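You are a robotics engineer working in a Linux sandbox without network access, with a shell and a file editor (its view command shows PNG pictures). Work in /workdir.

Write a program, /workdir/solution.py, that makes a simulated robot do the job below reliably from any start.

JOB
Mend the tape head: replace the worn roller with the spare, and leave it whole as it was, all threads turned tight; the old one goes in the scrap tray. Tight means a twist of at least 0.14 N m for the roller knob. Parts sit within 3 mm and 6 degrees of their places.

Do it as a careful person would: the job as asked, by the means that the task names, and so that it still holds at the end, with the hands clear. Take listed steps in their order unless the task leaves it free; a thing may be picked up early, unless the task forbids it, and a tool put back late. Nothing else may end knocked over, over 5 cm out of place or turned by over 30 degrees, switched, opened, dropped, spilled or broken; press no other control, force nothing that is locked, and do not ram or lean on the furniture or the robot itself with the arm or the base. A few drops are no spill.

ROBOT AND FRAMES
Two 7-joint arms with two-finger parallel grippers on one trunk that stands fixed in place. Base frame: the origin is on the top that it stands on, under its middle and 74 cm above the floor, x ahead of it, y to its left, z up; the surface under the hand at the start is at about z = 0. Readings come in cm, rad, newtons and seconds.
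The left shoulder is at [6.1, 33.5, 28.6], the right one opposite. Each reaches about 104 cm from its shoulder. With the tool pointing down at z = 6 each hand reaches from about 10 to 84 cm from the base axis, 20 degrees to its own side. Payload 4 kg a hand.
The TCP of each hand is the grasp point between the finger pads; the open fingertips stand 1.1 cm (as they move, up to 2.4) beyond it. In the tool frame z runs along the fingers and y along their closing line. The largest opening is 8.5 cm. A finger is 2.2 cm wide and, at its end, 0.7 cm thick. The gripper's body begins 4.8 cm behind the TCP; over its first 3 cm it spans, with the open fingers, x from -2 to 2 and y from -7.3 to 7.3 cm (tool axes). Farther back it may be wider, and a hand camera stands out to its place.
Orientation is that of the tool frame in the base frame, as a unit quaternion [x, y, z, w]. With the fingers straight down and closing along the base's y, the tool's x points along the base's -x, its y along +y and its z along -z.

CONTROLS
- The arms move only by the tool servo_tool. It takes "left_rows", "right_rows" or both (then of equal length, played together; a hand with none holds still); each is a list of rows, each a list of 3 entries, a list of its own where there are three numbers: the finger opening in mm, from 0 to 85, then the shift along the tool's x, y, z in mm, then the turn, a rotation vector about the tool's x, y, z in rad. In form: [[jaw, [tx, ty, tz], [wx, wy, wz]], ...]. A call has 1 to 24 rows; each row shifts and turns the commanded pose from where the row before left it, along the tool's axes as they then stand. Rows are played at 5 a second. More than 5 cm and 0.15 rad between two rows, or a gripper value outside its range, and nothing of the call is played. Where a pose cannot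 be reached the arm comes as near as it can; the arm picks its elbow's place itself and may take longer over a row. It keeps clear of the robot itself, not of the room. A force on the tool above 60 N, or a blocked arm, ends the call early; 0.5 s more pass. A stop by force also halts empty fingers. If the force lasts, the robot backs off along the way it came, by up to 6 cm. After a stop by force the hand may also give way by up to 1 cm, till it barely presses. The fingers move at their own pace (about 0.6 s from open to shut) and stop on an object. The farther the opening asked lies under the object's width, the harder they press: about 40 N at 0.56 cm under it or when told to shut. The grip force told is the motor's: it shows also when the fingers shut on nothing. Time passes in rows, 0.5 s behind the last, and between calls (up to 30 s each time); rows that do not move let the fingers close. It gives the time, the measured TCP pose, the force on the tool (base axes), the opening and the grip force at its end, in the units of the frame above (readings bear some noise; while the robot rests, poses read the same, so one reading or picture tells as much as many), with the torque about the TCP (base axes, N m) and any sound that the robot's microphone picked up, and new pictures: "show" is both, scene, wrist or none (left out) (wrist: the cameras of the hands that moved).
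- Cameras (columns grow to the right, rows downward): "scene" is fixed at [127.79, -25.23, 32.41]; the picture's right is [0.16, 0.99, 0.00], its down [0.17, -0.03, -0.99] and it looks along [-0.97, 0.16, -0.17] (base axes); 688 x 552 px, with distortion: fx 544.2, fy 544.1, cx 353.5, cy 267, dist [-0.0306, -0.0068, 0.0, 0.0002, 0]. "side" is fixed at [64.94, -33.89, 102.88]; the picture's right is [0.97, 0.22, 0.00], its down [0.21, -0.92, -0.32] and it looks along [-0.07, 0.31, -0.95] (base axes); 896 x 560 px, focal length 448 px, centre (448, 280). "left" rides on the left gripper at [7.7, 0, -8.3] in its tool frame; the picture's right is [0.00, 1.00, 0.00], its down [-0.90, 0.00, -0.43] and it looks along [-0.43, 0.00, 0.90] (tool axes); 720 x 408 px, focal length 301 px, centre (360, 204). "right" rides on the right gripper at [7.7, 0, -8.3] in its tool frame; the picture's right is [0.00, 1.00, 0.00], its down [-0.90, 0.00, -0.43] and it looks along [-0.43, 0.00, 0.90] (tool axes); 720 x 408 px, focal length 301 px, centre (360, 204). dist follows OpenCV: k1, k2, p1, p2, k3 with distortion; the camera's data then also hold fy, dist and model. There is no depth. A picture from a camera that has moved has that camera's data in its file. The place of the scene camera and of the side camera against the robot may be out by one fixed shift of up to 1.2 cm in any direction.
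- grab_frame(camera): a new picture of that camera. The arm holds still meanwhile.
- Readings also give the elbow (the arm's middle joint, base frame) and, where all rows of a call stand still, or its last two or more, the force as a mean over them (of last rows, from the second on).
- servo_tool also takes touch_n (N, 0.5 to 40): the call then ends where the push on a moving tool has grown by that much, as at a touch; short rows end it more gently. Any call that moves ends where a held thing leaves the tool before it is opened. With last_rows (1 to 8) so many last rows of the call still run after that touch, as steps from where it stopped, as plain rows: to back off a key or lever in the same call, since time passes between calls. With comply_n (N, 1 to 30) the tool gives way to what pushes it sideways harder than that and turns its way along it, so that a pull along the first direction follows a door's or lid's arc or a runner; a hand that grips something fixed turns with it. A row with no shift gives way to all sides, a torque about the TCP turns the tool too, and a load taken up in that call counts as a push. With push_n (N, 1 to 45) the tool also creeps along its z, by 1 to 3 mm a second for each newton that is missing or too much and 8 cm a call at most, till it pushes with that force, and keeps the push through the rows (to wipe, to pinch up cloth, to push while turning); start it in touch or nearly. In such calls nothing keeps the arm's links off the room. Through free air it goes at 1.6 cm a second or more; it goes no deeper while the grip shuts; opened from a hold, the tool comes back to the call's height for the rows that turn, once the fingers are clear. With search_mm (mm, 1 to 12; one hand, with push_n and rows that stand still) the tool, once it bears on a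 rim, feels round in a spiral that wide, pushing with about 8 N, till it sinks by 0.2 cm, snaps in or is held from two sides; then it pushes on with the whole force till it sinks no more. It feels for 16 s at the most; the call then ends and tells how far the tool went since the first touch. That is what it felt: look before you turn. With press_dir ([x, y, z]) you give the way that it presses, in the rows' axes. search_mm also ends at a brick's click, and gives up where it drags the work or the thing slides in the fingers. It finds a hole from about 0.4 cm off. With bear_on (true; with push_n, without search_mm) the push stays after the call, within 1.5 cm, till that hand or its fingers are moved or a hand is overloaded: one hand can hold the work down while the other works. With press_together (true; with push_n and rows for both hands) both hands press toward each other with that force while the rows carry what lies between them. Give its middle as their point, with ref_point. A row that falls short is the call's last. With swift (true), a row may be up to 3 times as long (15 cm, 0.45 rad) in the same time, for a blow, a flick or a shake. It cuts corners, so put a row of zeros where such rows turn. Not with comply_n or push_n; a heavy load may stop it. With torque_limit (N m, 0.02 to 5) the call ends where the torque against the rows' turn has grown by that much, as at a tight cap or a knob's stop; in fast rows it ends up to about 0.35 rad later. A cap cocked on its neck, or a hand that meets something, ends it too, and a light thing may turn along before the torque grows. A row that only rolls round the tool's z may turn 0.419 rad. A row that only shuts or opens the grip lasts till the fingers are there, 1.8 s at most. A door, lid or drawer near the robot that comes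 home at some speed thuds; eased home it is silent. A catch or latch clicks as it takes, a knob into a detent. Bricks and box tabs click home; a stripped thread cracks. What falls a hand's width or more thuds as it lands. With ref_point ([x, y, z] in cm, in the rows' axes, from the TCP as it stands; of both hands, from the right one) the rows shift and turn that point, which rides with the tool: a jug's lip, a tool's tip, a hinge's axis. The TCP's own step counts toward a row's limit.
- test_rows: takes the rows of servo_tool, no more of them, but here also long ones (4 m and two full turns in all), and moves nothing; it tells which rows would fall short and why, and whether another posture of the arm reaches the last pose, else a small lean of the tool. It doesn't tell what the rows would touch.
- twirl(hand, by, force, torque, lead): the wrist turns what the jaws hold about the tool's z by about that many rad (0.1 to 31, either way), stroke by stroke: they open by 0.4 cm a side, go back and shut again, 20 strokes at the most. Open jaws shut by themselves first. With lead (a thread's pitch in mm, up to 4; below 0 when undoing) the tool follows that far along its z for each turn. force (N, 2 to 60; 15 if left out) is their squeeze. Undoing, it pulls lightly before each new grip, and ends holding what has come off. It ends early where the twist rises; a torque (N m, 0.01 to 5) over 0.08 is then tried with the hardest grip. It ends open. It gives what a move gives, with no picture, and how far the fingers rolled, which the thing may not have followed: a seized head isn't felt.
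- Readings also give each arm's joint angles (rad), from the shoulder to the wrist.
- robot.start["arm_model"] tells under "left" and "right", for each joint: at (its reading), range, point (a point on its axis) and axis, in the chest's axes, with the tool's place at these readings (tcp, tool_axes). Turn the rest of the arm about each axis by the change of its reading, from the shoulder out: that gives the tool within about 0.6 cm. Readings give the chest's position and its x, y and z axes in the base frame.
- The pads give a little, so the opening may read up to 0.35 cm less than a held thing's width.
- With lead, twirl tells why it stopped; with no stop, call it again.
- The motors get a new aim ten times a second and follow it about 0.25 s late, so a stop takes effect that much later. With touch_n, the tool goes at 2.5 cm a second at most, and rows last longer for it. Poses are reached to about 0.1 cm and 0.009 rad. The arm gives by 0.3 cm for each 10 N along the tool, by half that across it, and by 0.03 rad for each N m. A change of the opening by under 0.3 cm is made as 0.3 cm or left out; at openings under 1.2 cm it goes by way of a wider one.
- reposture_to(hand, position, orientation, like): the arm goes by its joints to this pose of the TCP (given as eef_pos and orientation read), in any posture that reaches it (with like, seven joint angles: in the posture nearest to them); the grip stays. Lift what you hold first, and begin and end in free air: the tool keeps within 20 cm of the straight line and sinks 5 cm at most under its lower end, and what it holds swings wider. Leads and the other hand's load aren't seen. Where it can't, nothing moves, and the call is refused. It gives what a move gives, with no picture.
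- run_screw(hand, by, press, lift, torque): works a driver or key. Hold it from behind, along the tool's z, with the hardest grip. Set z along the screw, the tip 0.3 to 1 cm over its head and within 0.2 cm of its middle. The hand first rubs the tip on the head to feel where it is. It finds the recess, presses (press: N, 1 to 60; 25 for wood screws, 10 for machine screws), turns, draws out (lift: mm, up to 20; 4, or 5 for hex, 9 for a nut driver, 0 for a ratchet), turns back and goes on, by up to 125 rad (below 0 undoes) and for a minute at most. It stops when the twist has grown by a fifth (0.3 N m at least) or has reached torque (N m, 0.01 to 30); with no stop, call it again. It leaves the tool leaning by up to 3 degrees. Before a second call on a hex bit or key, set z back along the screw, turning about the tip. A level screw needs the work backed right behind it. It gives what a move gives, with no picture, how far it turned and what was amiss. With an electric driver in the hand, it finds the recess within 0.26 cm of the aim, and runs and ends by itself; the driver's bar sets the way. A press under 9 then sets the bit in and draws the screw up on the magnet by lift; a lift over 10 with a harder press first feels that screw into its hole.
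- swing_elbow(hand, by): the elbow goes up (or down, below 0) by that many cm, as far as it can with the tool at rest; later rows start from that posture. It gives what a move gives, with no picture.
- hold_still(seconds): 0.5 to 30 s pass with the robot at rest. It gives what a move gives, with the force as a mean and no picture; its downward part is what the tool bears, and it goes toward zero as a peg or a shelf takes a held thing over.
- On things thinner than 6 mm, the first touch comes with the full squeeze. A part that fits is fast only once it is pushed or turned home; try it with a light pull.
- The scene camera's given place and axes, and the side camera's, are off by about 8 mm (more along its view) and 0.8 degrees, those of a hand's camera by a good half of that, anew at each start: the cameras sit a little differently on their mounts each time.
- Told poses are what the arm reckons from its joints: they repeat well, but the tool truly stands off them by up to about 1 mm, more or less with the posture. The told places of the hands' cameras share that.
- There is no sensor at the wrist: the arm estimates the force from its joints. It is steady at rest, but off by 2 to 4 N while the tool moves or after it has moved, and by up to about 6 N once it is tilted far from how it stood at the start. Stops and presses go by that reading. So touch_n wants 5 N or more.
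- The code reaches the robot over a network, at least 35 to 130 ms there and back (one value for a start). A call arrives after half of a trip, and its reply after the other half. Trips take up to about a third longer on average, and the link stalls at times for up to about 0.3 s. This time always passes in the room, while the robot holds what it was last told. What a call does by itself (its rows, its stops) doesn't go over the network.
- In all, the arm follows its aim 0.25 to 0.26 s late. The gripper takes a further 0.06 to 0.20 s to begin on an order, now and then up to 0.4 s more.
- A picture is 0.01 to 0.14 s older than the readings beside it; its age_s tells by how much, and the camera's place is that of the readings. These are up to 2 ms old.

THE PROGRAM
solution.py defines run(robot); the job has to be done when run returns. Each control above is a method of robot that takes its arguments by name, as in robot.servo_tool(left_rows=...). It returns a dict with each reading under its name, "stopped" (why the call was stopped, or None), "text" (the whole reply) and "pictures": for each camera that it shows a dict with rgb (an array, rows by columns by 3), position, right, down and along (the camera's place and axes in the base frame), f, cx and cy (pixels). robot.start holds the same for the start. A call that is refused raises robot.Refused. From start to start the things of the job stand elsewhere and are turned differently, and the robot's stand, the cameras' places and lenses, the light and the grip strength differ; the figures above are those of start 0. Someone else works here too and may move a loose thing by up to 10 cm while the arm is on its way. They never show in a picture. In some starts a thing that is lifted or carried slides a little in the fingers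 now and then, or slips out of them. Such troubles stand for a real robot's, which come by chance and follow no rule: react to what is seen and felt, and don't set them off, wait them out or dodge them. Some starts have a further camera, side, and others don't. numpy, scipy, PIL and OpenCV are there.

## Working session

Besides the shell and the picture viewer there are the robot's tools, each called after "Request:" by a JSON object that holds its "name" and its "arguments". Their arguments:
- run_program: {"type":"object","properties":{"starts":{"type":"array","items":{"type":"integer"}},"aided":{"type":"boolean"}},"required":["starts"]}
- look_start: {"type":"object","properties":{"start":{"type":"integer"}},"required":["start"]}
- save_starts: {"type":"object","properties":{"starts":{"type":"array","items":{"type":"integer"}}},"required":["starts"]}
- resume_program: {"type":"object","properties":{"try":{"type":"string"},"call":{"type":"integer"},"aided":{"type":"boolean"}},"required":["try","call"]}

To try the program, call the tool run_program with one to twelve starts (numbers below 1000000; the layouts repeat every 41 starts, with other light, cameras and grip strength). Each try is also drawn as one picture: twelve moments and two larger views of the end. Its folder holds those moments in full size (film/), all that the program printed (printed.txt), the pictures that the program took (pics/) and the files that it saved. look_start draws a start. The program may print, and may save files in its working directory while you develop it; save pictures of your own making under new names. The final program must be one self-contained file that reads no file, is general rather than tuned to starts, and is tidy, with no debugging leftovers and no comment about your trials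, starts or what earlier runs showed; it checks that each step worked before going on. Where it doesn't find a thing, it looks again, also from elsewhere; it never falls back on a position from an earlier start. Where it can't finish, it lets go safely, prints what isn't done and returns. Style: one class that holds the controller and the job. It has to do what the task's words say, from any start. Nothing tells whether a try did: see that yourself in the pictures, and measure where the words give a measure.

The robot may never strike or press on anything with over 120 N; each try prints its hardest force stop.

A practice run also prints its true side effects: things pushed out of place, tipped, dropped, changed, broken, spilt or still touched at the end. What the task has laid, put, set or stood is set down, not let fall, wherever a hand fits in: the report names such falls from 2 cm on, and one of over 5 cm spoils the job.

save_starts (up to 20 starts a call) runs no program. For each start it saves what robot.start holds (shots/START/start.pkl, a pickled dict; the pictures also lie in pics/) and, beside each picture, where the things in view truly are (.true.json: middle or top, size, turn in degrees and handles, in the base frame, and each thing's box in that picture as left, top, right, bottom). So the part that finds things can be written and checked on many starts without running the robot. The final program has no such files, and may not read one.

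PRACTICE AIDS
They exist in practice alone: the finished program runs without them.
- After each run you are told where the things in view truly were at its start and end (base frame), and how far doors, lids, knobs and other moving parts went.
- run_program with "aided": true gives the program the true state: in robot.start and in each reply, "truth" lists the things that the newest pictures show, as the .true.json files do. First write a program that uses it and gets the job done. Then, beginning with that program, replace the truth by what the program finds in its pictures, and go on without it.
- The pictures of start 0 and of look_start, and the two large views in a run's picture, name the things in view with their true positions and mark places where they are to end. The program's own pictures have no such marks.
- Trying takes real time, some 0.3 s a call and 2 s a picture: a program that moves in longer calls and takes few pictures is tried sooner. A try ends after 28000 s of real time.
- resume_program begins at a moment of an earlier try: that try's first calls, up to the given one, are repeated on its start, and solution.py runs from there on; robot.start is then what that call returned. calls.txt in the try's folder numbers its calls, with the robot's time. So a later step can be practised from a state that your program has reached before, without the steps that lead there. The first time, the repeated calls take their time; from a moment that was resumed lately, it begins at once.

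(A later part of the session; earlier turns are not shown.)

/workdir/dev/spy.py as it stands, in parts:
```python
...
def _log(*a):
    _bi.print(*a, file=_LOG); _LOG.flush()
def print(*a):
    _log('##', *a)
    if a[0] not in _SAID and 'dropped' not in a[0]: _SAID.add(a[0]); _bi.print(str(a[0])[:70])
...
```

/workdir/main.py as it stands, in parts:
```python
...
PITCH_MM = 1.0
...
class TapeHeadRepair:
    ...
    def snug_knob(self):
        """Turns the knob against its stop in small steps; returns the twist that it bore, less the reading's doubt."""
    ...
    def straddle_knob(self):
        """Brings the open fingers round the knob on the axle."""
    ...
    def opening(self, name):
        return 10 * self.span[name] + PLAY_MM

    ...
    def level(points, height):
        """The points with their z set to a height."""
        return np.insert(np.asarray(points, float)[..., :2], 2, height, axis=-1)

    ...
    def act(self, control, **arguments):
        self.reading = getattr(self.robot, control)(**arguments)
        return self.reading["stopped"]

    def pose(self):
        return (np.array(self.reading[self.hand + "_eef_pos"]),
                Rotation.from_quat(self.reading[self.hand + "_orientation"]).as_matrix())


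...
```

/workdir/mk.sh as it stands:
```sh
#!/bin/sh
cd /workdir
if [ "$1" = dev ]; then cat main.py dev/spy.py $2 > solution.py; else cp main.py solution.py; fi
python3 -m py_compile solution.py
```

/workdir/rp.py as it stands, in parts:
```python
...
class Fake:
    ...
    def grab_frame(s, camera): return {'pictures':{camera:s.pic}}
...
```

View /workdir/runs/035_start860/film.png

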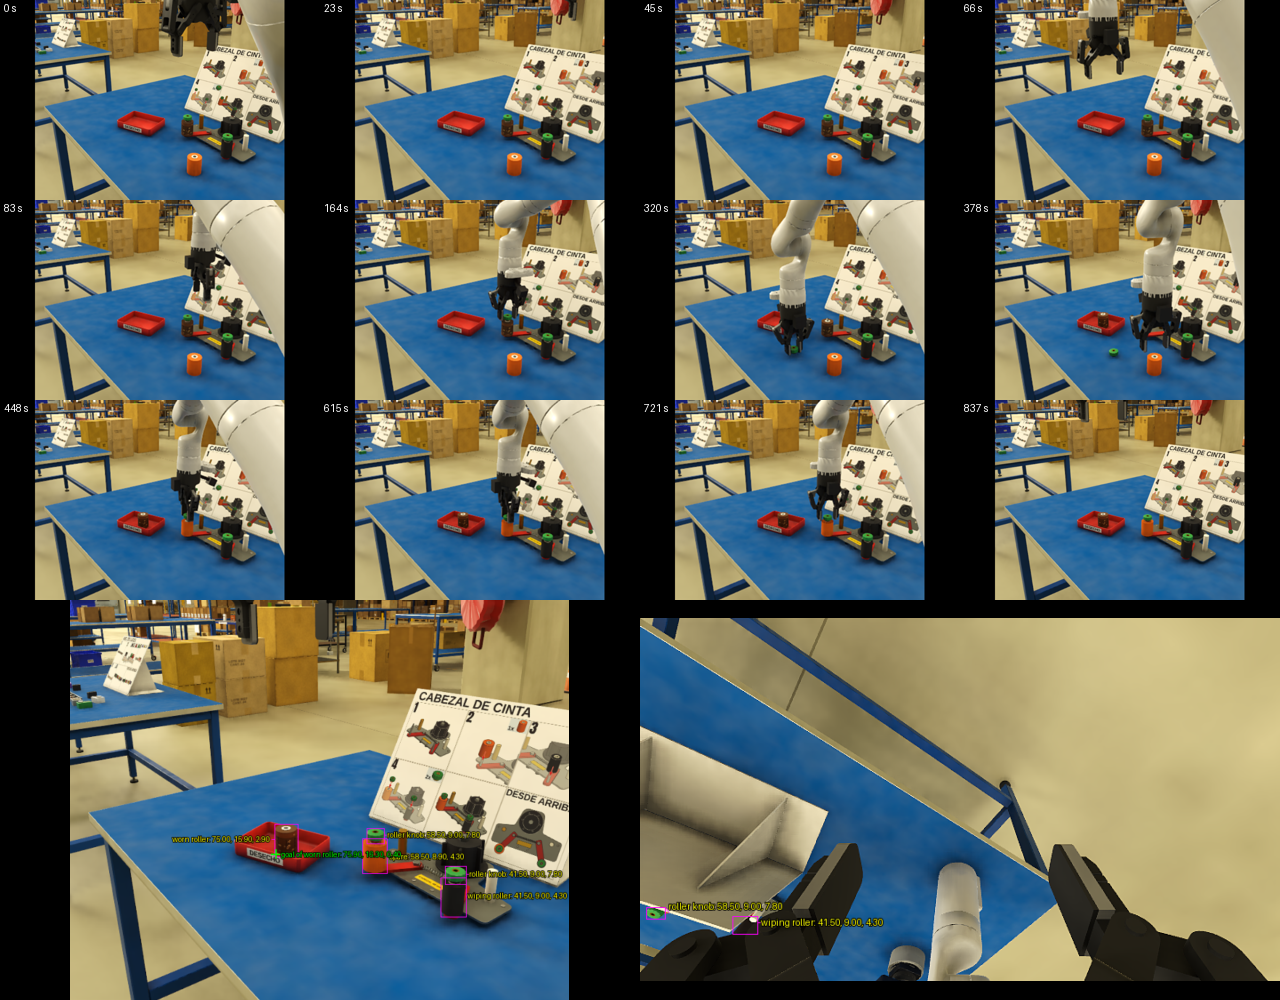

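```bash
cd /workdir && cat dev/spy.py && sed -n 420,760p main.py
```

```text
import sys as _sys, pickle as _pk, traceback as _tb, builtins as _bi
_LOG = open('log.txt', 'w')
_SAID = set()
def _log(*a):
    _bi.print(*a, file=_LOG); _LOG.flush()
def print(*a):
    _log('##', *a)
    if a[0] not in _SAID and 'dropped' not in a[0]: _SAID.add(a[0]); _bi.print(str(a[0])[:70])
def _r(v, n=2):
    if isinstance(v, SimpleNamespace): return {k: _r(x, n) for k, x in vars(v).items() if k not in ('axes',)}
    if isinstance(v, (np.ndarray, list, tuple)):
        try: return np.round(np.array(v, float), n).tolist()
        except Exception: return [_r(x, n) for x in v]
    return round(float(v), n) if isinstance(v, (float, np.floating)) else v
def _stack():
    f = _sys._getframe(2); out = []
    while f:
        if 'self' in f.f_locals and isinstance(f.f_locals['self'], TapeHeadRepair) and f.f_code.co_name not in ('act', 'follow', 'attempt', 'run', 'w', '<genexpr>', 'play', 'sab'): out.append(f.f_code.co_name)
        f = f.f_back
    return '>'.join(out[::-1])
class Spy:
    def __init__(s, r): s.r = r; s.start = r.start; s.Refused = r.Refused; s.n = 0; s.job = None
    def __getattr__(s, name):
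        def call(**kw):
            s.n += 1; st = _stack()
            try: o = getattr(s.r, name)(**kw)
            except s.Refused as e: _log(s.n, st, name, 'REFUSED', e); raise
            h = s.job.hand
            if name == 'test_rows':
                if 'short' in o['text']: _log(s.n, st, o['text'][:150])
            elif name == 'grab_frame':
                p = dict(o['pictures'][h]); tr = [(t['name'][:6], t['centre'], t.get('tilt'), t.get('yaw')) for t in o.get('truth') or [] if 'centre' in t and t['name'][:4] in ('roll', 'spar', 'worn') and (s.job.wiper is None or np.hypot(*(np.array(t['centre'])-s.job.wiper)[:2]) > 1.5)]
                p['rgb'] = cv2.imencode('.png', p['rgb'])[1]
                _pk.dump({'pic': p, 'pose': s.job.pose(), 'truth': o.get('truth'), 'hand': h, 'mount': s.job.mount_error[h], 'stack': st}, open(f'v{s.n:03d}.pkl', 'wb'))
                _log(s.n, st, str(tr).replace(', ', ',').replace("'", ''))
            else:
                k = {a: (len(b) if a.endswith('rows') else b) for a, b in kw.items() if a not in ('hand', 'position', 'orientation', 'like', 'press_dir')}
                ex = ' | '.join(l for l in o['text'].split('\n') if not l.startswith(('left', 'right', 'chest', 't:', 'stopped')))[:200]
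                q = o[h+'_joint angles']
                _log(s.n, st, name[:5], *[f'{a[:5]}={b}' for a, b in k.items()], f"t{o['t']:.0f} p{o[h+'_eef_pos']} F{o[h+'_wrist_force']} Tz{o[h+'_torque'][2]} g{o[h+'_finger_gap']}/{o[h+'_finger_force']} q{_r([q[2], q[4], q[5], q[6], s.job.arm(np.array(o[h+'_eef_pos']), Rotation.from_quat(o[h+'_orientation']).as_matrix())[0][2]-o[h+'_elbow'][2]], 1)}".replace(', ', ','), ('STOP ' + o['stopped'][:70]) if o['stopped'] else '', ex)
            return o
        return call
def _wrap(name):
    f = getattr(TapeHeadRepair, name)
    def w(self, *a, **k):
        v = f(self, *a, **k)
        if v is not None or name in ('find_end', 'fit_outline'):
            if name != 'stance' or k.get('needed', True) or ('depth' in k and 'ignore' not in k): _log('     ', name, str(_r(v)).replace(', ', ',').replace("'", ''))
        return v
    w.__name__ = name
    setattr(TapeHeadRepair, name, w)
for _n in ('find_end', 'fit_outline', 'stance', 'grasp_stance', 'find_head', 'find_tray', 'has_moved', 'snug_knob'): _wrap(_n)
def run(robot):
    s = Spy(robot); s.job = TapeHeadRepair(s)
    try: (globals().get('dev_run') or TapeHeadRepair.run)(s.job)
    except Exception: _log(_tb.format_exc()); _bi.print(_tb.format_exc()[-500:])
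    _log('axle', _r(s.job.axle), 'mount', _r(s.job.mount_error[s.job.hand], 3))
    _pk.dump({k: v for k, v in vars(s.job).items() if k not in ('robot', 'reading') and not callable(v)}, open('state.pk', 'wb'))
_lifted = TapeHeadRepair.lifted
def w(self, poses, things):
    p, room = _lifted(self, poses, things)
    if room < 0.8: _log('      way room', round(room, 2), 'ends', [round(self.clearance(*q, self.jaw, things, True), 2) for q in (p[0], p[-1])], 'top', round(max(q[0][2] for q in p)), len(p))
    return p, room
TapeHeadRepair.lifted = w
        return self.sample(self.look(), "mat", points).mean() > 0.05

    def reach(self, stance, opening):
        self.set_jaw(opening)
        self.travel(stance.place + 5 * UP, stance.turn, stance.lean)
        if self.move(stance.place, step=0.5, touch_n=8):
            raise RuntimeError("the fingers meet something")
        self.settle(stance.place, self.attitude(stance.place, stance.turn, stance.lean))

    def set_aside(self):
        """Sets the held part down on open mat nearby, upright if the hand can lean that far."""
        self.check_load()
        lean = self.upright_lean()
        cells = CELLS[::2, ::2][cv2.distanceTransform(self.mat, cv2.DIST_L2, 5)[::2, ::2] > 6]
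        things = self.obstacles()
        room = (np.linalg.norm(cells[:, None] - things[:, :2], axis=2) - things[:, 2]).min(1)
        reach = np.linalg.norm(cells - self.shoulder()[:2], axis=1)
        cost = np.linalg.norm(cells - self.pose()[0][:2], axis=1) + 3 * np.maximum(12 - room, 0)
        usable = (room > 6) & (reach > 34) & (reach < 65) & (cells[:, 0] > self.shoulder()[0] + 3)
        for spot in self.level(cells[usable][np.argsort(cost[usable])], 2.0):
            if self.stance(spot, leans=(lean,), lean=lean, load=False, needed=False).score > 0.9:
                self.carry_to(spot, (lean,))
                return self.set_down(0.0)
        raise RuntimeError("there is no free place on the mat")

    def carry_to(self, spot, leans):
        """Brings the held part over a spot that the TCP can go down to, as nearly upright as the leans allow."""
        name = self.held.name
        stance = self.stance(spot, self.opening(name), leans=leans, lean=self.upright_lean(), load=False)
        axes = self.attitude(stance.place, stance.turn, stance.lean)
        middle = axes @ self.middle(name, self.held)
        self.travel(self.level(spot - middle, LOW), stance.turn, stance.lean)

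    def set_down(self, floor):
        name = self.held.name
        self.measure_load()
        if not self.lower_to(floor - 4.0, 6):
            raise RuntimeError(f"the {name} does not touch down")
        tcp, axes = self.pose()
        if self.measure_load() and min(self.load_bottom(), (tcp + FINGERTIPS * axes[:, 2])[2]) > floor + 1.2:
            raise RuntimeError(f"something is under the {name}")
        self.release()

    def align(self, height):
        """Holds the part upright with its foot over the axle, going by how it really sits in the fingers."""
        name = self.held.name
        for _ in range(8):
            if not self.measure_load():
                raise RuntimeError(f"the {name} is not seen in the fingers")
            if self.rides_high():
                raise RuntimeError(f"the {name} has slid up in the fingers")
            tcp, axes = self.pose()
            top, axis = self.load_pose()
            righting = np.cross(axis, UP)
            if np.linalg.norm(righting) < (0.06 if name == "knob" else 0.02):
                righting, axis = np.zeros(3), UP
            foot = top - axis * PARTS[name].length
            goal = self.level(self.axle, height)
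            if not righting.any() and np.linalg.norm((goal - foot)[:2]) < 0.06 and abs(height - foot[2]) < 0.2:
                return
            if np.linalg.norm((goal - foot)[:2]) > 0.5:
                goal[2] = max(height + 0.8, foot[2])
            righted = Rotation.from_rotvec(righting).as_matrix()
            self.move(goal + righted @ (tcp - foot), righted @ axes, step=0.5, touch_n=8)

    def feel_in(self):
        """Rubs the held part round on the pin under it till its bore slips over."""
        self.play([0.0] * 3, push_n=5, search_mm=5, press_dir=(-UP @ self.pose()[1]).tolist())
        self.check_load()

    def lower_to(self, height, force, **options):
        """Lowers the held part's bottom to a height; tells whether it touched something on the way."""
        touched = self.move(self.pose()[0] + (height - self.load_bottom()) * UP, step=0.2, touch_n=force, **options)
        self.check_load()
        return touched

    def release(self):
        name = self.held.name
        top, axis = self.load_pose()
        self.set_jaw(10 * self.span[name] + 4)
        self.set_jaw(self.opening(name))
        self.held, self.places[name] = None, top - axis * PARTS[name].length / 2
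        self.move(self.pose()[0] + 6 * UP, step=1.5)

    def back_off(self):
        """Frees the hand after a mishap; it keeps a part that comes up with it, and lets go of anything else."""
        self.act("hold_still", seconds=1.0)
        if not self.holding():
            self.set_jaw(min(max(10 * self.gap() + 14, 45), OPEN_MM))
        if self.pose()[0][2] < HOVER:
            with suppress(RuntimeError):
                self.move(self.level(self.pose()[0], HOVER), step=0.5, touch_n=15)
        if self.pose()[0][2] < HOVER - 1 and self.holding():
            self.dead_ends.append(self.pose())
            self.release()
        self.unwind()

    # ---------------------------------------------------------------- the part in the fingers

    def opening(self, name):
        return 10 * self.span[name] + PLAY_MM

    def ease(self, name):
        """Holds the part so lightly that it can line itself up between the pads or on the axle."""
        self.set_jaw(10 * self.span[name] - 2)

    def squeeze(self, name):
        self.set_jaw(max(10 * self.span[name] - 8, 12))

    def gap(self):
        return self.reading[self.hand + "_finger_gap"]

    def grips(self, name):
        """Whether something of the part's size keeps the fingers from closing."""
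        return max(self.span[name] - 0.45, self.jaw / 10 + 0.3) < self.gap() < self.span[name] + 1.1

    def carry(self, name, pose):
        """Notes a part's pose in the tool frame. A roller's top is the end that is easier to turn up."""
        tcp, axes = self.pose()
        if name != "knob" and pose.axis @ axes @ (0.27, 0, -0.96) < 0:
            pose = self.turned_over(pose, PARTS[name].length)
        self.held = SimpleNamespace(name=name, top=(pose.top - tcp) @ axes, axis=pose.axis @ axes)
        self.places.pop(name, None)

    def holding(self):
        """Whether a part is still held; one that has slipped out is taken to be under the hand."""
        if self.held and not self.grips(self.held.name):
            self.places[self.held.name] = self.level(self.pose()[0], 2.0)
            self.held = None
        return self.held is not None

    def check_load(self):
        if not self.holding():
            raise RuntimeError("the part is no longer in the fingers")

    def load_pose(self):
        tcp, axes = self.pose()
        return tcp + axes @ self.held.top, axes @ self.held.axis

    def load_bottom(self):
        part, (top, axis) = PARTS[self.held.name], self.load_pose()
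        foot = top - part.length * axis + part.rings[-1] * self.spokes(axis, AROUND)
        return np.vstack([self.outline(self.held.name, top, axis), foot])[:, 2].min()

    def upright_lean(self):
        """The lean of the hand, of those that it can take, at which the held part is nearest to upright."""
        x, y, z = self.held.axis
        return np.clip(np.arctan2(x, -z), -0.6, 1.15) if abs(y) < 0.7 else 0.0

    def rides_high(self):
        """Whether the part sits so deep in the hand that the fingertips would land before it."""
        return self.held.top[2] < PARTS[self.held.name].grip - 0.65

    def measure_load(self):
        """Sees how the part sits between the pads, where it may have slid; tells whether it was seen."""
        self.check_load()
        name, (top, axis), view = self.held.name, self.load_pose(), self.look()
        length = PARTS[name].length
        for share in (0.5, 1.0, 0.1):
            pose = self.find_end([view], name, top - share * length * axis, axis)
            if pose and np.linalg.norm(self.middle(name, pose) - self.pose()[0]) < length / 2 + FINGERTIPS + 0.3:
                self.carry(name, pose)
                return True
        return False

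    # ---------------------------------------------------------------- finding things

    def locate(self, name):
        """A loose part's pose: looked for where it was last seen, then from further and further away."""
        for guess in self.guesses(name):
            pose = self.inspect(name, guess)
            if pose:
                self.places[name] = self.middle(name, pose)
                self.unwind()
                return pose
        raise RuntimeError(f"the {name} is nowhere to be seen")

    def guesses(self, name):
        yield self.places[name]
        if self.by_axle(name):
            yield self.level(self.axle, STUD_TOP)
        self.hover(self.places[name], 2 * HOVER)
        yield from self.sightings(self.look(), name)
        for view in self.scan((0.0, 0.8, -0.8)):
            yield from self.sightings(view, name)

    def inspect(self, name, guess):
        """Measures a part from several sides: by its ring if it stands, else by its outline."""
        around = Rotation.from_rotvec(self.bearing(guess) * UP)
        self.set_jaw(OPEN_MM)
        views, patches, misses = [], [], 0
        for offset in ((0, 4, 0), (0, -4, 0), (-6, 0, 0), (5, 0, 0), (0, -9, 0), (0, 9, 0)):
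            if len(views) < 3 and misses < 3 and self.hover(guess + around.apply(offset)):
                view = self.look()
                seen = self.patches(view, name, guess[2])
                near = [patch for patch in seen if np.linalg.norm(patch.place - guess) < 3]
                if not near:
                    misses += 1
                    continue
                views.append(view)
                patches.append(max(near, key=lambda patch: len(patch.pixels)))
                if len(views) == 2 and (pose := self.find_end(views, name, guess)):
                    return pose
        pose = self.fit_outline(views, name, patches) if len(views) > 1 else None
        return pose and (self.find_end(views, name, self.middle(name, pose)) or pose)

    def locate_tray(self):
        for _ in range(4):
            centre = self.tray.centre
            self.hover(centre, HOVER + 4)
            tray = self.find_tray([self.look()]) or next(
                filter(None, (self.find_tray([view]) for view in self.scan((0.0, 0.8, -0.8)))), None)
            if not tray:
                break
            self.tray = tray
            if np.linalg.norm(tray.centre - centre) < 2.5:
                return
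        raise RuntimeError("the tray is not found")

    def find_head(self, views):
        """Two knobs the right way apart, with the red arms and the hub behind and a brown roller under the first."""
        knobs = [patch.place for view in views for patch in self.patches(view, "knob", KNOB_TOP - 0.3)]
        best, best_score = None, 4
        for first, second in permutations(knobs, 2):
            if abs(np.linalg.norm(second - first) - ROLLER_SPACING) < 1.5:
                pair = self.level(first, 0), self.level(second, 0)
                score = 0
                for view in views:
                    toward = self.level(view.at - first, 0)
                    flank = self.level(first, 4.5) + 2 * toward / np.linalg.norm(toward)
                    marks = [("red", self.on_head(point, *pair)) for point in RED_ARMS]
                    marks += [("dark", self.on_head(HUB, *pair)), ("worn roller", flank),
                              ("knob", first), ("knob", second)]
                    hits = sum(self.sample(view, colour, point) for colour, point in marks)
                    score += hits if hits >= 3 else 0
                if score > best_score:
                    best, best_score = pair, score
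        return best

    def find_tray(self, views):
        """The tray-sized rectangle that covers the most red and the least mat."""
        red, mat = (np.float32(self.top_view(views, colour, TRAY_RIM / 2)) for colour in ("red", "mat"))
        offsets = np.stack(np.meshgrid(*[np.arange(-12, 13)] * 2, indexing="ij"), -1)
        best, best_score = None, 0.35 * TRAY_LENGTH * TRAY_WIDTH
        for heading in np.linspace(0, np.pi, 24, endpoint=False):
            axes = Rotation.from_rotvec(heading * UP).as_matrix()
            beyond = (np.abs(offsets @ axes[:2, :2]) - (TRAY_LENGTH / 2, TRAY_WIDTH / 2)).max(-1)
            inside = np.float32(np.clip(0.5 - beyond, 0, 1))
            score = cv2.filter2D(red - mat * (1 - red), -1, inside) - cv2.filter2D(red, -1, (beyond < 2) - inside)
            if score.max() > best_score:
                best_score = score.max()
                best = SimpleNamespace(centre=self.level(CELLS[score == best_score][0], 0), axes=axes)
        return best

    def map_table(self, views):
        """Notes where the mat is bare, and fences off the leaflet: the broad pale patch that hides it."""
        mat, pale = (self.top_view(views, colour, 0.0) for colour in ("mat", "pale"))
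        outlines, _ = cv2.findContours(cv2.morphologyEx(mat, cv2.MORPH_OPEN, np.ones((5, 5))),
                                       cv2.RETR_EXTERNAL, cv2.CHAIN_APPROX_SIMPLE)
        table = cv2.fillConvexPoly(np.zeros_like(mat), cv2.convexHull(max(outlines, key=cv2.contourArea)), 1)
        self.mat = mat & table
        hidden = pale & table & (1 - mat)
        core = cv2.morphologyEx(hidden, cv2.MORPH_OPEN, cv2.getStructuringElement(cv2.MORPH_ELLIPSE, (13, 13)))
        leaflet = hidden & cv2.dilate(core, np.ones((5, 5))) > 0
        plate = np.linalg.norm(CELLS - self.on_head(PLATE)[:2], axis=2) < 14.5
        self.fixtures += [(x, y, 1.0, LEAFLET_HEIGHT) for x, y in CELLS[::2, ::2][(leaflet & ~plate)[::2, ::2]]]

    def sightings(self, view, name):
        """Places of the patches that may be this part and not a print of it; the nearest to its last place first."""
        patches = self.patches(view, name, PARTS[name].length / 2)
        if name not in self.places:
            return [patch.place for patch in patches if patch.mat_around > 0.15]
        off_mat = np.array([self.places[name], self.tray.centre, self.on_head(PLATE)])
        found = [patch.place for patch in patches
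                 if patch.mat_around > 0.15 or np.linalg.norm(off_mat - patch.place, axis=1).min() < 14]
        return sorted(found, key=lambda place: np.linalg.norm(place - self.places[name]))

    def patches(self, view, name, height):
        """The patches of a part's colour that are about its size if they lie at this height."""
        count, labels, stats, centres = cv2.connectedComponentsWithStats(view.masks[name])
        found = []
        for label in range(1, count):
            place = self.cast(view, centres[label], height)
            depth = (place - view.at) @ view.axes[:, 2]
            width = np.sqrt(stats[label, cv2.CC_STAT_AREA] * 4 / np.pi) * depth / view.f
            other_knob = "knob" in self.places and np.linalg.norm(
                self.cast(view, centres[label], KNOB_TOP - 0.3)[:2] - self.wiper[:2]) < 1.5 and name == "knob"
            if 0.55 < width / PARTS[name].width < 2.2 and depth < 110 and not other_knob:
                patch = np.uint8(labels == label)
                around = cv2.dilate(patch, np.ones((11, 11))) > cv2.dilate(patch, np.ones((5, 5)))
                found.append(SimpleNamespace(place=place, pixels=np.argwhere(patch)[:, ::-1],
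                                             mat_around=view.masks["mat"][around].mean()))
        return found

    def find_end(self, views, name, middle, axis=UP):
        """A part's pose from the ring on the end that faces the camera. Unless held, it has to stand on end."""
        part = PARTS[name]
        facing = np.copysign(1, (views[0].at - middle) @ axis) * axis
        for end in range(len(part.rings))[::1 if facing @ axis > 0 else -1]:
            ring = self.find_ring(views, name, middle + part.length / 2 * facing, facing, end)
            if ring and (self.held or ring.axis[2] > np.cos(0.2)):
                pose = ring if self.held else SimpleNamespace(top=ring.top, axis=UP)
                return self.turned_over(pose, part.length) if end else pose
        return None

    def find_ring(self, views, name, top, axis=UP, end=0):
        """Fits the ring on an end of a part near the given pose; of a held spare also the far rim."""
        part, radius = PARTS[name], PARTS[name].rings[end]

        def edge_on(centre, normal):
            sight = views[0].at - centre
            return normal @ sight < 0.38 * np.linalg.norm(sight)

        def offsets(point):
            errors = [self.project(view, point) - hole for view, hole in zip(views, holes)]
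            return np.r_[np.ravel(errors), 0.3 * (point - top)]

        def unpack(x):
            tilt = Rotation.from_rotvec(x[3:5] @ self.spokes(axis, np.array([0, np.pi / 2])))
            return start + x[:3], tilt.apply(axis), x[5]

        def misfit(x, edges):
            centre, normal, size = unpack(x)
            errors = [[(size - radius) * (0.5 if len(views) > 1 else 20)]]
            for view, depth, rim, rays in edges:
                middle = centre - depth * normal - view.at
                hits = rays * (middle @ normal / (rays @ normal))[:, None]
                errors.append(np.linalg.norm(hits - middle, axis=1) * (1 if rim else radius / size) - (rim or radius))
            return np.concatenate(errors)

        holes = [self.find_hole(view, name, top, radius * self.spokes(axis, AROUND)) for view in views]
        if edge_on(top, axis) or any(hole is None for hole in holes):
            return None
        start, x = least_squares(offsets, top).x, np.r_[np.zeros(5), radius]
        for stage in range(5):
            centre, normal, size = unpack(x)
            spokes = self.spokes(normal, AROUND)
            edges = [(view, 0, None, self.edge_rays(view, centre, size * spokes, part.blend)) for view in views]
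            outward = spokes @ (views[0].at - centre)
            if name == "spare" and self.held and stage >= 3 and outward.max() > part.width:
                rim = spokes[np.argsort(outward)[-15:]] * ROLLER_RIM
```

```bash
cd /workdir && sed -n 880,1158p main.py
```

```text
    def level(points, height):
        """The points with their z set to a height."""
        return np.insert(np.asarray(points, float)[..., :2], 2, height, axis=-1)

    @staticmethod
    def wrap(angle):
        return (angle + np.pi) % (2 * np.pi) - np.pi

    @staticmethod
    def spokes(axis, angles):
        """Unit vectors square to an axis."""
        first = np.cross(axis, np.eye(3)[np.argmin(np.abs(axis))])
        first /= np.linalg.norm(first)
        return np.outer(np.cos(angles), first) + np.outer(np.sin(angles), np.cross(axis, first))

    @staticmethod
    def middle(name, pose):
        return pose.top - pose.axis * PARTS[name].length / 2

    @staticmethod
    def turned_over(pose, length):
        return SimpleNamespace(top=pose.top - length * pose.axis, axis=-pose.axis)

    def outline(self, name, top, axis):
        spokes = self.spokes(axis, AROUND)
        return np.vstack([top - depth * axis + radius * spokes for depth, radius in PARTS[name].outline])

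    def on_head(self, point, axle=None, wiper=None):
        """A point of the tape head in the base frame."""
        if axle is None:
            axle, wiper = self.axle, self.wiper
        along = (wiper - axle) / np.linalg.norm(wiper - axle)
        return axle + np.array(point) @ [along, np.cross(UP, along), UP]

    def shoulder(self, hand=None):
        joints = self.robot.start["arm_model"][hand or self.hand]["point"]
        return np.r_[joints[0][:2], joints[1][2]] + self.robot.start["chest position"]

    def bearing(self, place):
        offset = place - self.shoulder()
        return np.arctan2(offset[1], offset[0])

    def lookout(self, reach, inward):
        bearing = inward if self.hand == "right" else -inward
        return self.level(self.shoulder()[:2] + reach * np.array([np.cos(bearing), np.sin(bearing)]), HIGH)

    def attitude(self, place, turn, lean):
        """Tool axes. Unturned, the camera is on the far side from the shoulder; a lean swings the fingers to it."""
        return Rotation.from_euler("ZY", [self.bearing(place) + turn, -lean]).as_matrix() * (1, -1, -1)

    # ---------------------------------------------------------------- planning

    def obstacles(self, ignore=None, axle=True, slack=0.3):
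        """All that stands on the table; a loose part may be up to slack from where it was seen."""
        things = list(self.fixtures)
        things += [(*place[:2], PARTS[name].width / 2 + slack, place[2] + PARTS[name].length / 2)
                   for name, place in self.places.items()
                   if name != ignore and np.linalg.norm((place - self.axle)[:2]) > 1]
        if axle and self.axle is not None:
            things.append((*self.axle[:2], 2.0, KNOB_TOP))
        if self.tray:
            spokes = self.spokes(UP, AROUND)
            rim = spokes / np.abs(spokes[:, :2]).max(1, keepdims=True) * (TRAY_LENGTH / 2, TRAY_WIDTH / 2, 0)
            things += [(x, y, 0.6, TRAY_RIM) for x, y, _ in self.tray.centre + rim @ self.tray.axes.T]
        return np.array(things)

    def arm(self, place, axes):
        """Elbow, wrist and strain (0 at ease, 1 or more past the joints' limits), with the elbow up."""
        shoulder, wrist = self.shoulder(), place - WRIST * axes[:, 2]
        span = np.linalg.norm(wrist - shoulder)
        line = (wrist - shoulder) / span
        side = np.cross(UP, line)
        side /= np.linalg.norm(side)
        run = min((UPPER_ARM ** 2 - FOREARM ** 2 + span ** 2) / (2 * span), UPPER_ARM)
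        elbow = shoulder + run * line + np.sqrt(UPPER_ARM ** 2 - run ** 2) * np.cross(line, side)
        forearm = (wrist - elbow) / np.linalg.norm(wrist - elbow)
        hinge = np.cross(forearm, axes[:, 2]) + 1e-3 * side
        hinge *= np.copysign(1 / np.linalg.norm(hinge), hinge @ side)
        bend, roll = np.arccos(np.clip([forearm @ axes[:, 2], -hinge @ axes[:, 1]], -1, 1))
        return elbow, wrist, max(0, (span - 70.5) / 2.8, (28.5 - span) / 3.5, (bend - 1.8) / 0.2, (roll - 2.3) / 0.3)

    def clearance(self, place, axes, opening, things, load):
        """The least distance of fingers, hand, forearm and load from the obstacles and the table."""
        spheres = [(x, side * (y + opening / 20), z, radius) for x, y, z, radius in FINGER for side in (1, -1)]
        spheres += HAND
        if load and self.held:
            part = PARTS[self.held.name]
            middle, radius = self.middle(self.held.name, self.held), np.hypot(part.width, part.length) / 2
            spheres += [(*(middle - sag * axes[2]), radius) for sag in (0, SLIDE)]
        spheres = np.array(spheres)
        elbow, wrist, _ = self.arm(place, axes)
        centres = np.vstack([place + spheres[:, :3] @ axes.T, np.linspace(wrist, elbow, 5)[1:]])
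        radii = np.r_[spheres[:, 3], [4.5] * 4]
        aside = np.linalg.norm(centres[:, None, :2] - things[:, :2], axis=2) - things[:, 2]
        above = centres[:, 2:] - things[:, 3]
        gaps = np.where((aside > 0) & (above > 0), np.hypot(aside, above), np.maximum(aside, above)).min(1)
        return (np.minimum(gaps, centres[:, 2] + (radii < 1)) - radii).min()

    def stance(self, place, opening=None, turns=TURNS, leans=LEANS, lean=0.0, depth=0.0,
               ignore=None, axle=True, load=True, needed=True):
        """The turn and lean (near the one asked for) with the most room for the TCP depth short of a place."""
        things, opening = self.obstacles(ignore, axle), opening or self.jaw
        best = SimpleNamespace(score=-np.inf, room=-np.inf)
        for tilt in sorted({lean, *leans} if len(leans) > 1 else leans, key=lambda tilt: abs(tilt - lean)):
            cost = abs(tilt - lean) + 0.4 * (abs(tilt - lean) > 0.01)
            if best.score > 1.2 - cost:
                break
            for turn in turns:
                tcp = place - depth * self.attitude(place, turn, tilt)[:, 2]
                tcp[2] = max(tcp[2], 0.2 + FINGERTIPS * np.cos(tilt) + 1.2 * abs(np.sin(tilt)))
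                axes = self.attitude(tcp, turn, tilt)
                strain = max(self.arm(tcp, axes)[2], self.arm(self.level(tcp, max(tcp[2], HOVER)), axes)[2])
                if strain < 1:
                    room = self.clearance(tcp, axes, opening, things, load)
                    failures = sum(np.exp(-np.linalg.norm(tcp - end) / 4 - 2 * np.linalg.norm(axes - turned))
                                   for end, turned in self.dead_ends)
                    score = min(room, 1.2) + 2 * min(room, 0) - cost - strain - 0.08 * abs(turn) - 2 * failures
                    if score > best.score:
                        best = SimpleNamespace(place=tcp, turn=turn, lean=tilt, opening=opening, room=room, score=score)
        if needed and best.room < -0.6:
            raise RuntimeError(f"the hand cannot get to {np.round(place).tolist()}")
        return best

    def way(self, goal, turn, lean, via=None):
        """Poses on an arc round the shoulder, by way of a place if one is given."""
        tcp, axes = self.pose()
        shoulder = self.shoulder()
        ends = [[np.linalg.norm((place - shoulder)[:2]), self.bearing(place), place[2]] for place in (tcp, goal)]
        wound = self.reading[self.hand + "_joint angles"][6] * (1 if self.hand == "right" else -1)
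        ends[0] += [wound + self.wrap(np.arctan2(axes[0, 1], -axes[1, 1]) - ends[0][1] - wound),
                    np.arctan2(axes[2, 0], -axes[2, 2])]
        ends[1] += [turn, lean]
        if via is not None:
            ends.insert(1, [np.linalg.norm((via - shoulder)[:2]), self.bearing(via), max(tcp[2], goal[2]), 0.0, 0.0])
        poses = []
        for first, last in zip(ends, ends[1:]):
            change = np.abs(np.subtract(last, first))
            length = np.linalg.norm(change[:3] * (1, max(first[0], last[0]), 1))
            count = int(max(length / 3, (change[1] + change[3] + change[4]) / 0.12)) + 2
            for radius, bearing, z, turned, leant in np.linspace(first, last, count):
                place = self.level(shoulder[:2] + radius * np.array([np.cos(bearing), np.sin(bearing)]), z)
                poses.append((place, self.attitude(place, turned, leant)))
        return poses

    def lifted(self, poses, things):
        """The poses raised clear of the obstacles within the arm's reach, and the room left. A load is kept low."""
        def room(place, axes):
            return min(self.clearance(place, axes, self.jaw, things, True), ROOM)

        heights, ceilings = [], []
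        for place, axes in poses:
            wrist = place - WRIST * axes[:, 2] - self.shoulder()
            ceilings.append(max(place[2] - wrist[2] + np.sqrt(max(STRETCH ** 2 - wrist[:2] @ wrist[:2], 0)), LOW))
            lowest = max(min(poses[0][0][2], poses[-1][0][2]) if self.held else place[2], LOW)
            options = []
            for height in np.arange(min(lowest, ceilings[-1]), min(max(lowest, HIGH), ceilings[-1]) + 0.01):
                left = room(self.level(place, height), axes)
                options.append((left + 3 * min(left - 0.6, 0) - 0.1 * height, height))
                if left >= ROOM:
                    break
            heights.append(max(options)[1])
        apart = np.abs(np.subtract.outer(*[np.arange(len(poses))] * 2))
        heights = np.minimum((np.array(heights) - 3 * np.maximum(apart - 1, 0)).max(1), ceilings)
        poses = [(self.level(place, height), axes) for (place, axes), height in zip(poses, heights)]
        return poses, min(room(*pose) for pose in poses)

    def in_reach(self, poses):
        rows = self.rows(poses[::-(len(poses) // 24 + 1)][::-1])
        return "fall short" not in self.robot.test_rows(**rows)["text"]

    # ---------------------------------------------------------------- moving

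    def hover(self, place, height=HOVER):
        """Points the fingers at a place from some way off, if there is room for that."""
        stance = self.stance(self.level(place, 2.0), depth=height - 2.0, needed=False)
        if stance.room < 0.5:
            return False
        self.travel(stance.place, stance.turn, stance.lean)
        return True

    def travel(self, goal, turn, lean):
        """Goes by the shortest way that is clear and that the arm can follow."""
        things = self.obstacles(slack=10.0)
        ways = []
        for via in (None, *(self.lookout(*detour) for detour in DETOURS)):
            poses, room = self.lifted(self.way(goal, turn, lean, via), things)
            poses = self.line(self.pose(), poses[0], 2.0) + poses[1:] + self.line(poses[-1], (goal, poses[-1][1]), 2.0)
            if self.in_reach(poses):
                ways.append((room - 0.02 * len(poses), poses))
                if room > ROOM - 0.3:
                    break
        if not ways:
            self.dead_ends += [poses[-1]] * 2
            raise RuntimeError("the arm cannot follow any way there")
        self.follow(max(ways, key=lambda way: way[0])[1])
        self.raise_elbow()

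    def raise_elbow(self):
        """Keeps the elbow near the top of its circle, where the planning takes it to be."""
        sag = self.arm(*self.pose())[0][2] - self.reading[self.hand + "_elbow"][2]
        if sag > 8:
            with suppress(self.robot.Refused):
                self.act("swing_elbow", hand=self.hand, by=float(sag - 2))

    def unfold(self):
        """Brings the raised arm to its side, into the posture from which all later moves are planned."""
        place = self.lookout(38, -0.95)
        self.act("reposture_to", hand=self.hand, position=place.tolist(),
                 orientation=Rotation.from_matrix(self.attitude(place, 0.0, 0.0)).as_quat().tolist(),
                 like=[-0.95, 0.2, 0.0, 1.3, 0.0, 1.6, 0.0])

    def unwind(self):
        """Rights the arm if a far lean has left its forearm rolled over."""
        for bearing in (-0.95, -0.6, -0.25, -0.6, -0.95):
            if abs(self.reading[self.hand + "_joint angles"][4]) > 1.9:
                self.travel(self.lookout(38, bearing), 0.0, 0.0)
                with suppress(self.robot.Refused):
                    self.unfold()

    @staticmethod
    def line(start, end, step):
        turn = Rotation.from_matrix(start[1].T @ end[1]).as_rotvec()
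        count = int(max(np.linalg.norm(end[0] - start[0]) / step, np.linalg.norm(turn) / 0.12)) + 1
        return [(start[0] + share * (end[0] - start[0]), start[1] @ Rotation.from_rotvec(share * turn).as_matrix())
                for share in np.arange(1, count + 1) / count]

    def move(self, place, axes=None, step=3.0, **options):
        """Goes in a straight line; with touch_n, tells whether a touch stopped it."""
        start = self.pose()
        return self.follow(self.line(start, (place, start[1] if axes is None else axes), step), **options)

    def settle(self, place, axes):
        for _ in range(2):
            if np.linalg.norm(self.pose()[0] - place) < 0.09:
                break
            self.move(place, axes)

    def rows(self, poses):
        """The rows that lead from the measured pose through these poses, keyed for this hand."""
        starts = [self.pose()] + poses
        return {self.hand + "_rows": [[self.jaw, (10 * (place - tcp) @ axes).tolist(),
                                       Rotation.from_matrix(axes.T @ turned).as_rotvec().tolist()]
                                      for (tcp, axes), (place, turned) in zip(starts, poses)]}

    def follow(self, poses, **options):
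        for first in range(0, len(poses), 24):
            batch = poses[first:first + 24]
            stopped = self.act("servo_tool", **self.rows(batch), **options)
            tcp, axes = batch[-1]
            if stopped and "touch_n" in options:
                return True
            if stopped:
                raise RuntimeError(stopped)
            if np.linalg.norm(self.pose()[0] - tcp) > 1.5 or np.trace(axes.T @ self.pose()[1]) < 2.99:
                self.dead_ends.append(poses[-1])
                raise RuntimeError("the arm falls short")
        return False

    def play(self, rolls, **options):
        """Rows that stay in place and roll about the tool's z."""
        rows = [[self.jaw, [0, 0, 0], [0, 0, roll]] for roll in rolls]
        self.act("servo_tool", **{self.hand + "_rows": rows}, **options)

    def set_jaw(self, opening):
        if opening != self.jaw or abs(10 * self.gap() - opening) > 3:
            self.jaw = float(opening)
            self.play([0.0, 0.0])

    def act(self, control, **arguments):
        self.reading = getattr(self.robot, control)(**arguments)
        return self.reading["stopped"]

    def pose(self):
        return (np.array(self.reading[self.hand + "_eef_pos"]),
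                Rotation.from_quat(self.reading[self.hand + "_orientation"]).as_matrix())


def run(robot):
    TapeHeadRepair(robot).run()
```

```bash
cd /workdir && for d in runs/031_* runs/030_*; do echo -n "$d: "; grep "snug_knob" $d/log.txt | grep -o "Tz[-0-9.]*" | tr -d 'Tz' | tr '\n' ' '; grep -o "held a twist.*" $d/log.txt; done; for d in runs/03[2-5]_*; do python3 - "$d" <<'E'
import sys
L=[l.split() for l in open(sys.argv[1]+'/calls.txt')]
i=max(k for k,l in enumerate(L) if l[3]=='twirl')
n=0
for l in L[i+1:]:
    if l[3]!='servo_tool': break
    n+=1
print(sys.argv[1][-3:], n, end=' | ')
E
done
```

```text
runs/031_start1036: -0.1 -0.08 0.29 0.24 0.21 0.39 0.25 0.46 0.5 0.01 held a twist of at least 0.35 N m.
runs/031_start1037: -0.05 0.11 0.08 0.43 0.71 0.01 held a twist of at least 0.44 N m.
runs/031_start1038: -0.1 -0.06 0.16 0.21 0.28 0.34 0.33 0.27 0.24 0.21 0.2 0.19 0.21 0.27 0.16 0.2 0.22 0.14 0.05 0.11 0.19 0.19 0.29 0.43 0.3 0.29 0.22 0.16 0.18 0.16 0.05 0.13 -0.08 held a twist of at least 0.24 N m.
runs/031_start1039: -0.06 -0.1 0.09 0.24 0.29 0.32 0.45 0.49 -0.07 held a twist of at least 0.34 N m.
runs/031_start1040: -0.11 -0.04 0.25 0.24 0.36 0.3 0.29 0.06 0.07 -0.1 -0.15 0.06 0.1 0.23 0.28 0.49 0.58 0.05 held a twist of at least 0.41 N m.
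runs/031_start1044: -0.18 -0.17 0.09 0.3 0.23 0.26 0.35 0.45 0.2 0.27 0.3 0.38 0.3 0.3 0.2 0.18 -0.07 0.19 0.07 -0.03 -0.01 0.06 0.19 0.13 0.2 0.33 0.3 0.31 0.33 0.22 0.19 0.11 -0.23 held a twist of at least 0.27 N m.
runs/031_start1058: 0.12 0.2 0.25 -0.07 0.0 0.28 0.29 0.37 0.45 0.07 held a twist of at least 0.28 N m.
runs/031_start1061: 0.03 -0.01 0.22 0.18 0.29 0.36 0.48 -0.16 held a twist of at least 0.29 N m.
runs/031_start1078: 0.07 0.1 0.29 0.29 0.5 0.56 0.0 held a twist of at least 0.40 N m.
runs/031_start1079: 0.0 -0.07 0.23 0.21 0.18 0.18 0.36 0.47 0.07 held a twist of at least 0.29 N m.
runs/031_start1085: 0.05 -0.04 0.27 0.17 0.18 0.36 0.45 0.66 0.14 held a twist of at least 0.43 N m.
runs/031_start1119: 0.0 -0.09 0.37 0.25 0.41 0.25 0.21 0.28 0.24 0.28 0.11 0.3 0.43 0.52 -0.04 held a twist of at least 0.35 N m.
runs/030_start1024: 0.0 0.01 0.24 0.43 0.4 0.39 0.0 held a twist of 0.36 N m.
runs/030_start1025: 0.33 0.22 0.33 0.53 0.57 0.55 0.05 held a twist of 0.50 N m.
runs/030_start1026: 0.04 0.07 0.52 0.71 0.84 0.95 0.0 held a twist of 0.75 N m.
runs/030_start1027: 0.0 0.07 0.64 0.55 0.47 0.25 -0.02 held a twist of 0.48 N m.
runs/030_start1028: 0.2 0.09 0.58 0.63 0.5 0.35 0.04 held a twist of 0.52 N m.
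runs/030_start1029: -0.02 0.21 0.29 0.6 0.71 0.51 -0.08 held a twist of 0.53 N m.
runs/030_start1030: 0.09 0.1 0.33 0.25 0.18 0.15 0.19 0.22 0.27 0.37 0.43 0.54 0.08 held a twist of 0.40 N m.
runs/030_start1031: -0.02 -0.08 0.46 0.58 0.56 0.47 0.04 held a twist of 0.52 N m.
runs/030_start1032: 0.12 0.07 0.11 0.29 0.22 0.46 0.65 0.01 held a twist of 0.41 N m.
runs/030_start1033: -0.09 -0.15 -0.05 0.1 0.1 0.31 0.33 0.31 0.21 0.16 0.27 0.09 0.15 0.21 -0.06 0.0 0.05 -0.04 -0.12 0.07 0.16 0.0 0.43 0.3 0.3 0.25 0.19 0.21 0.2 0.14 0.01 0.11 -0.25 held a twist of 0.32 N m.
runs/030_start1034: 0.0 -0.04 -0.1 0.11 0.22 0.36 0.46 0.5 -0.08 held a twist of 0.39 N m.
runs/030_start1035: -0.1 -0.11 0.33 0.35 0.32 0.16 0.1 0.1 0.11 0.25 0.29 0.31 0.38 0.53 -0.04 held a twist of 0.38 N m.
301 6 | 344 8 | 387 10 | 430 10 | 473 6 | 516 6 | 559 8 | 602 8 | 645 11 | 688 8 | 731 10 | 774 27 | 205 10 | 247 8 | 289 5 | 331 6 | 373 15 | 415 9 | 457 13 | 499 17 | 541 7 | 583 19 | 625 12 | 667 8 | 832 5 | 833 10 | 835 16 | 837 8 | 839 7 | 841 5 | 843 11 | 845 12 | 847 7 | 849 8 | 851 8 | 853 11 | 855 7 | 857 17 | 858 10 | 859 10 | 860 34 | 
```

```bash
cd /workdir && cat > dev/snug860.py <<'E'

def dev_run(self):
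    self.hand = "left"
    self.axle = self.level(self.pose()[0], 0)
    self.wiper = self.axle + (-17, 0, 0)
    self.jaw = self.opening("knob")
    def yaw():
        o = self.robot.r.grab_frame(camera="left")
        return [(t['centre'], t.get('yaw')) for t in o.get('truth') or [] if t['name'] == 'roller knob' and abs(t['centre'][0] - 58.5) < 2]
    _log('yaw', yaw(), 'start', self.reading['text'][-700:])
    for k in range(4):
        self.act("hold_still", seconds=2.0)
        b = self.snug_knob()
        _log('ROUND', k, b, yaw())
        _bi.print('round', k, round(b, 2), yaw())
        self.straddle_knob()
        self.act("twirl", hand=self.hand, by=13.0, lead=PITCH_MM, torque=0.3)
        _log('after twirl', yaw())
E
./mk.sh dev dev/snug860.py
```

```text
(no output)
```

Request:
{"name": "resume_program", "arguments": {"try": "035_start860", "call": 194, "aided": true}}

```text
start 860: the program ran to its end; ended at 807 s after 163 calls; force stops 0; side effects: none; picture: runs/036_start860/film.png
truly, at the start (base frame, cm): spare middle [43.3, 20.1, 2.5], turned -160.0 degrees; wiping roller middle [41.5, 9.0, 4.3], turned 180.0 degrees; roller knob middle [58.5, 9.0, 7.8], turned 180.0 degrees; roller knob middle [41.5, 9.0, 7.8], turned 180.0 degrees; worn roller middle [58.5, 9.0, 4.3], turned 180.0 degrees; scrap tray top [75.9, 16.3, 0.4], turned -158.0 degrees; tape head leaflet middle [58.9, -19.7, 13.3], turned -174.0 degrees
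truly, at the end (base frame, cm): spare middle [58.5, 8.9, 4.3], turned -165.0 degrees; wiping roller middle [41.5, 9.0, 4.3], turned 180.0 degrees; roller knob middle [58.5, 9.0, 7.8], turned 122.0 degrees; roller knob middle [41.5, 9.0, 7.8], turned 180.0 degrees; worn roller middle [75.0, 15.9, 2.9], turned -176.0 degrees; scrap tray top [75.9, 16.3, 0.4], turned -158.0 degrees; scrap tray middle [75.9, 16.3, 1.5], turned -158.0 degrees; tape head leaflet middle [58.9, -19.7, 13.3], turned -174.0 degrees
round 0 0.12 [([58.5, 9.0, 7.8], 120.0)]
round 1 0.15 [([58.5, 9.0, 7.8], 120.0)]
round 2 0.24 [([58.5, 9.0, 7.8], 120.0)]
round 3 0.16 [([58.5, 9.0, 7.8], 120.0)]
```

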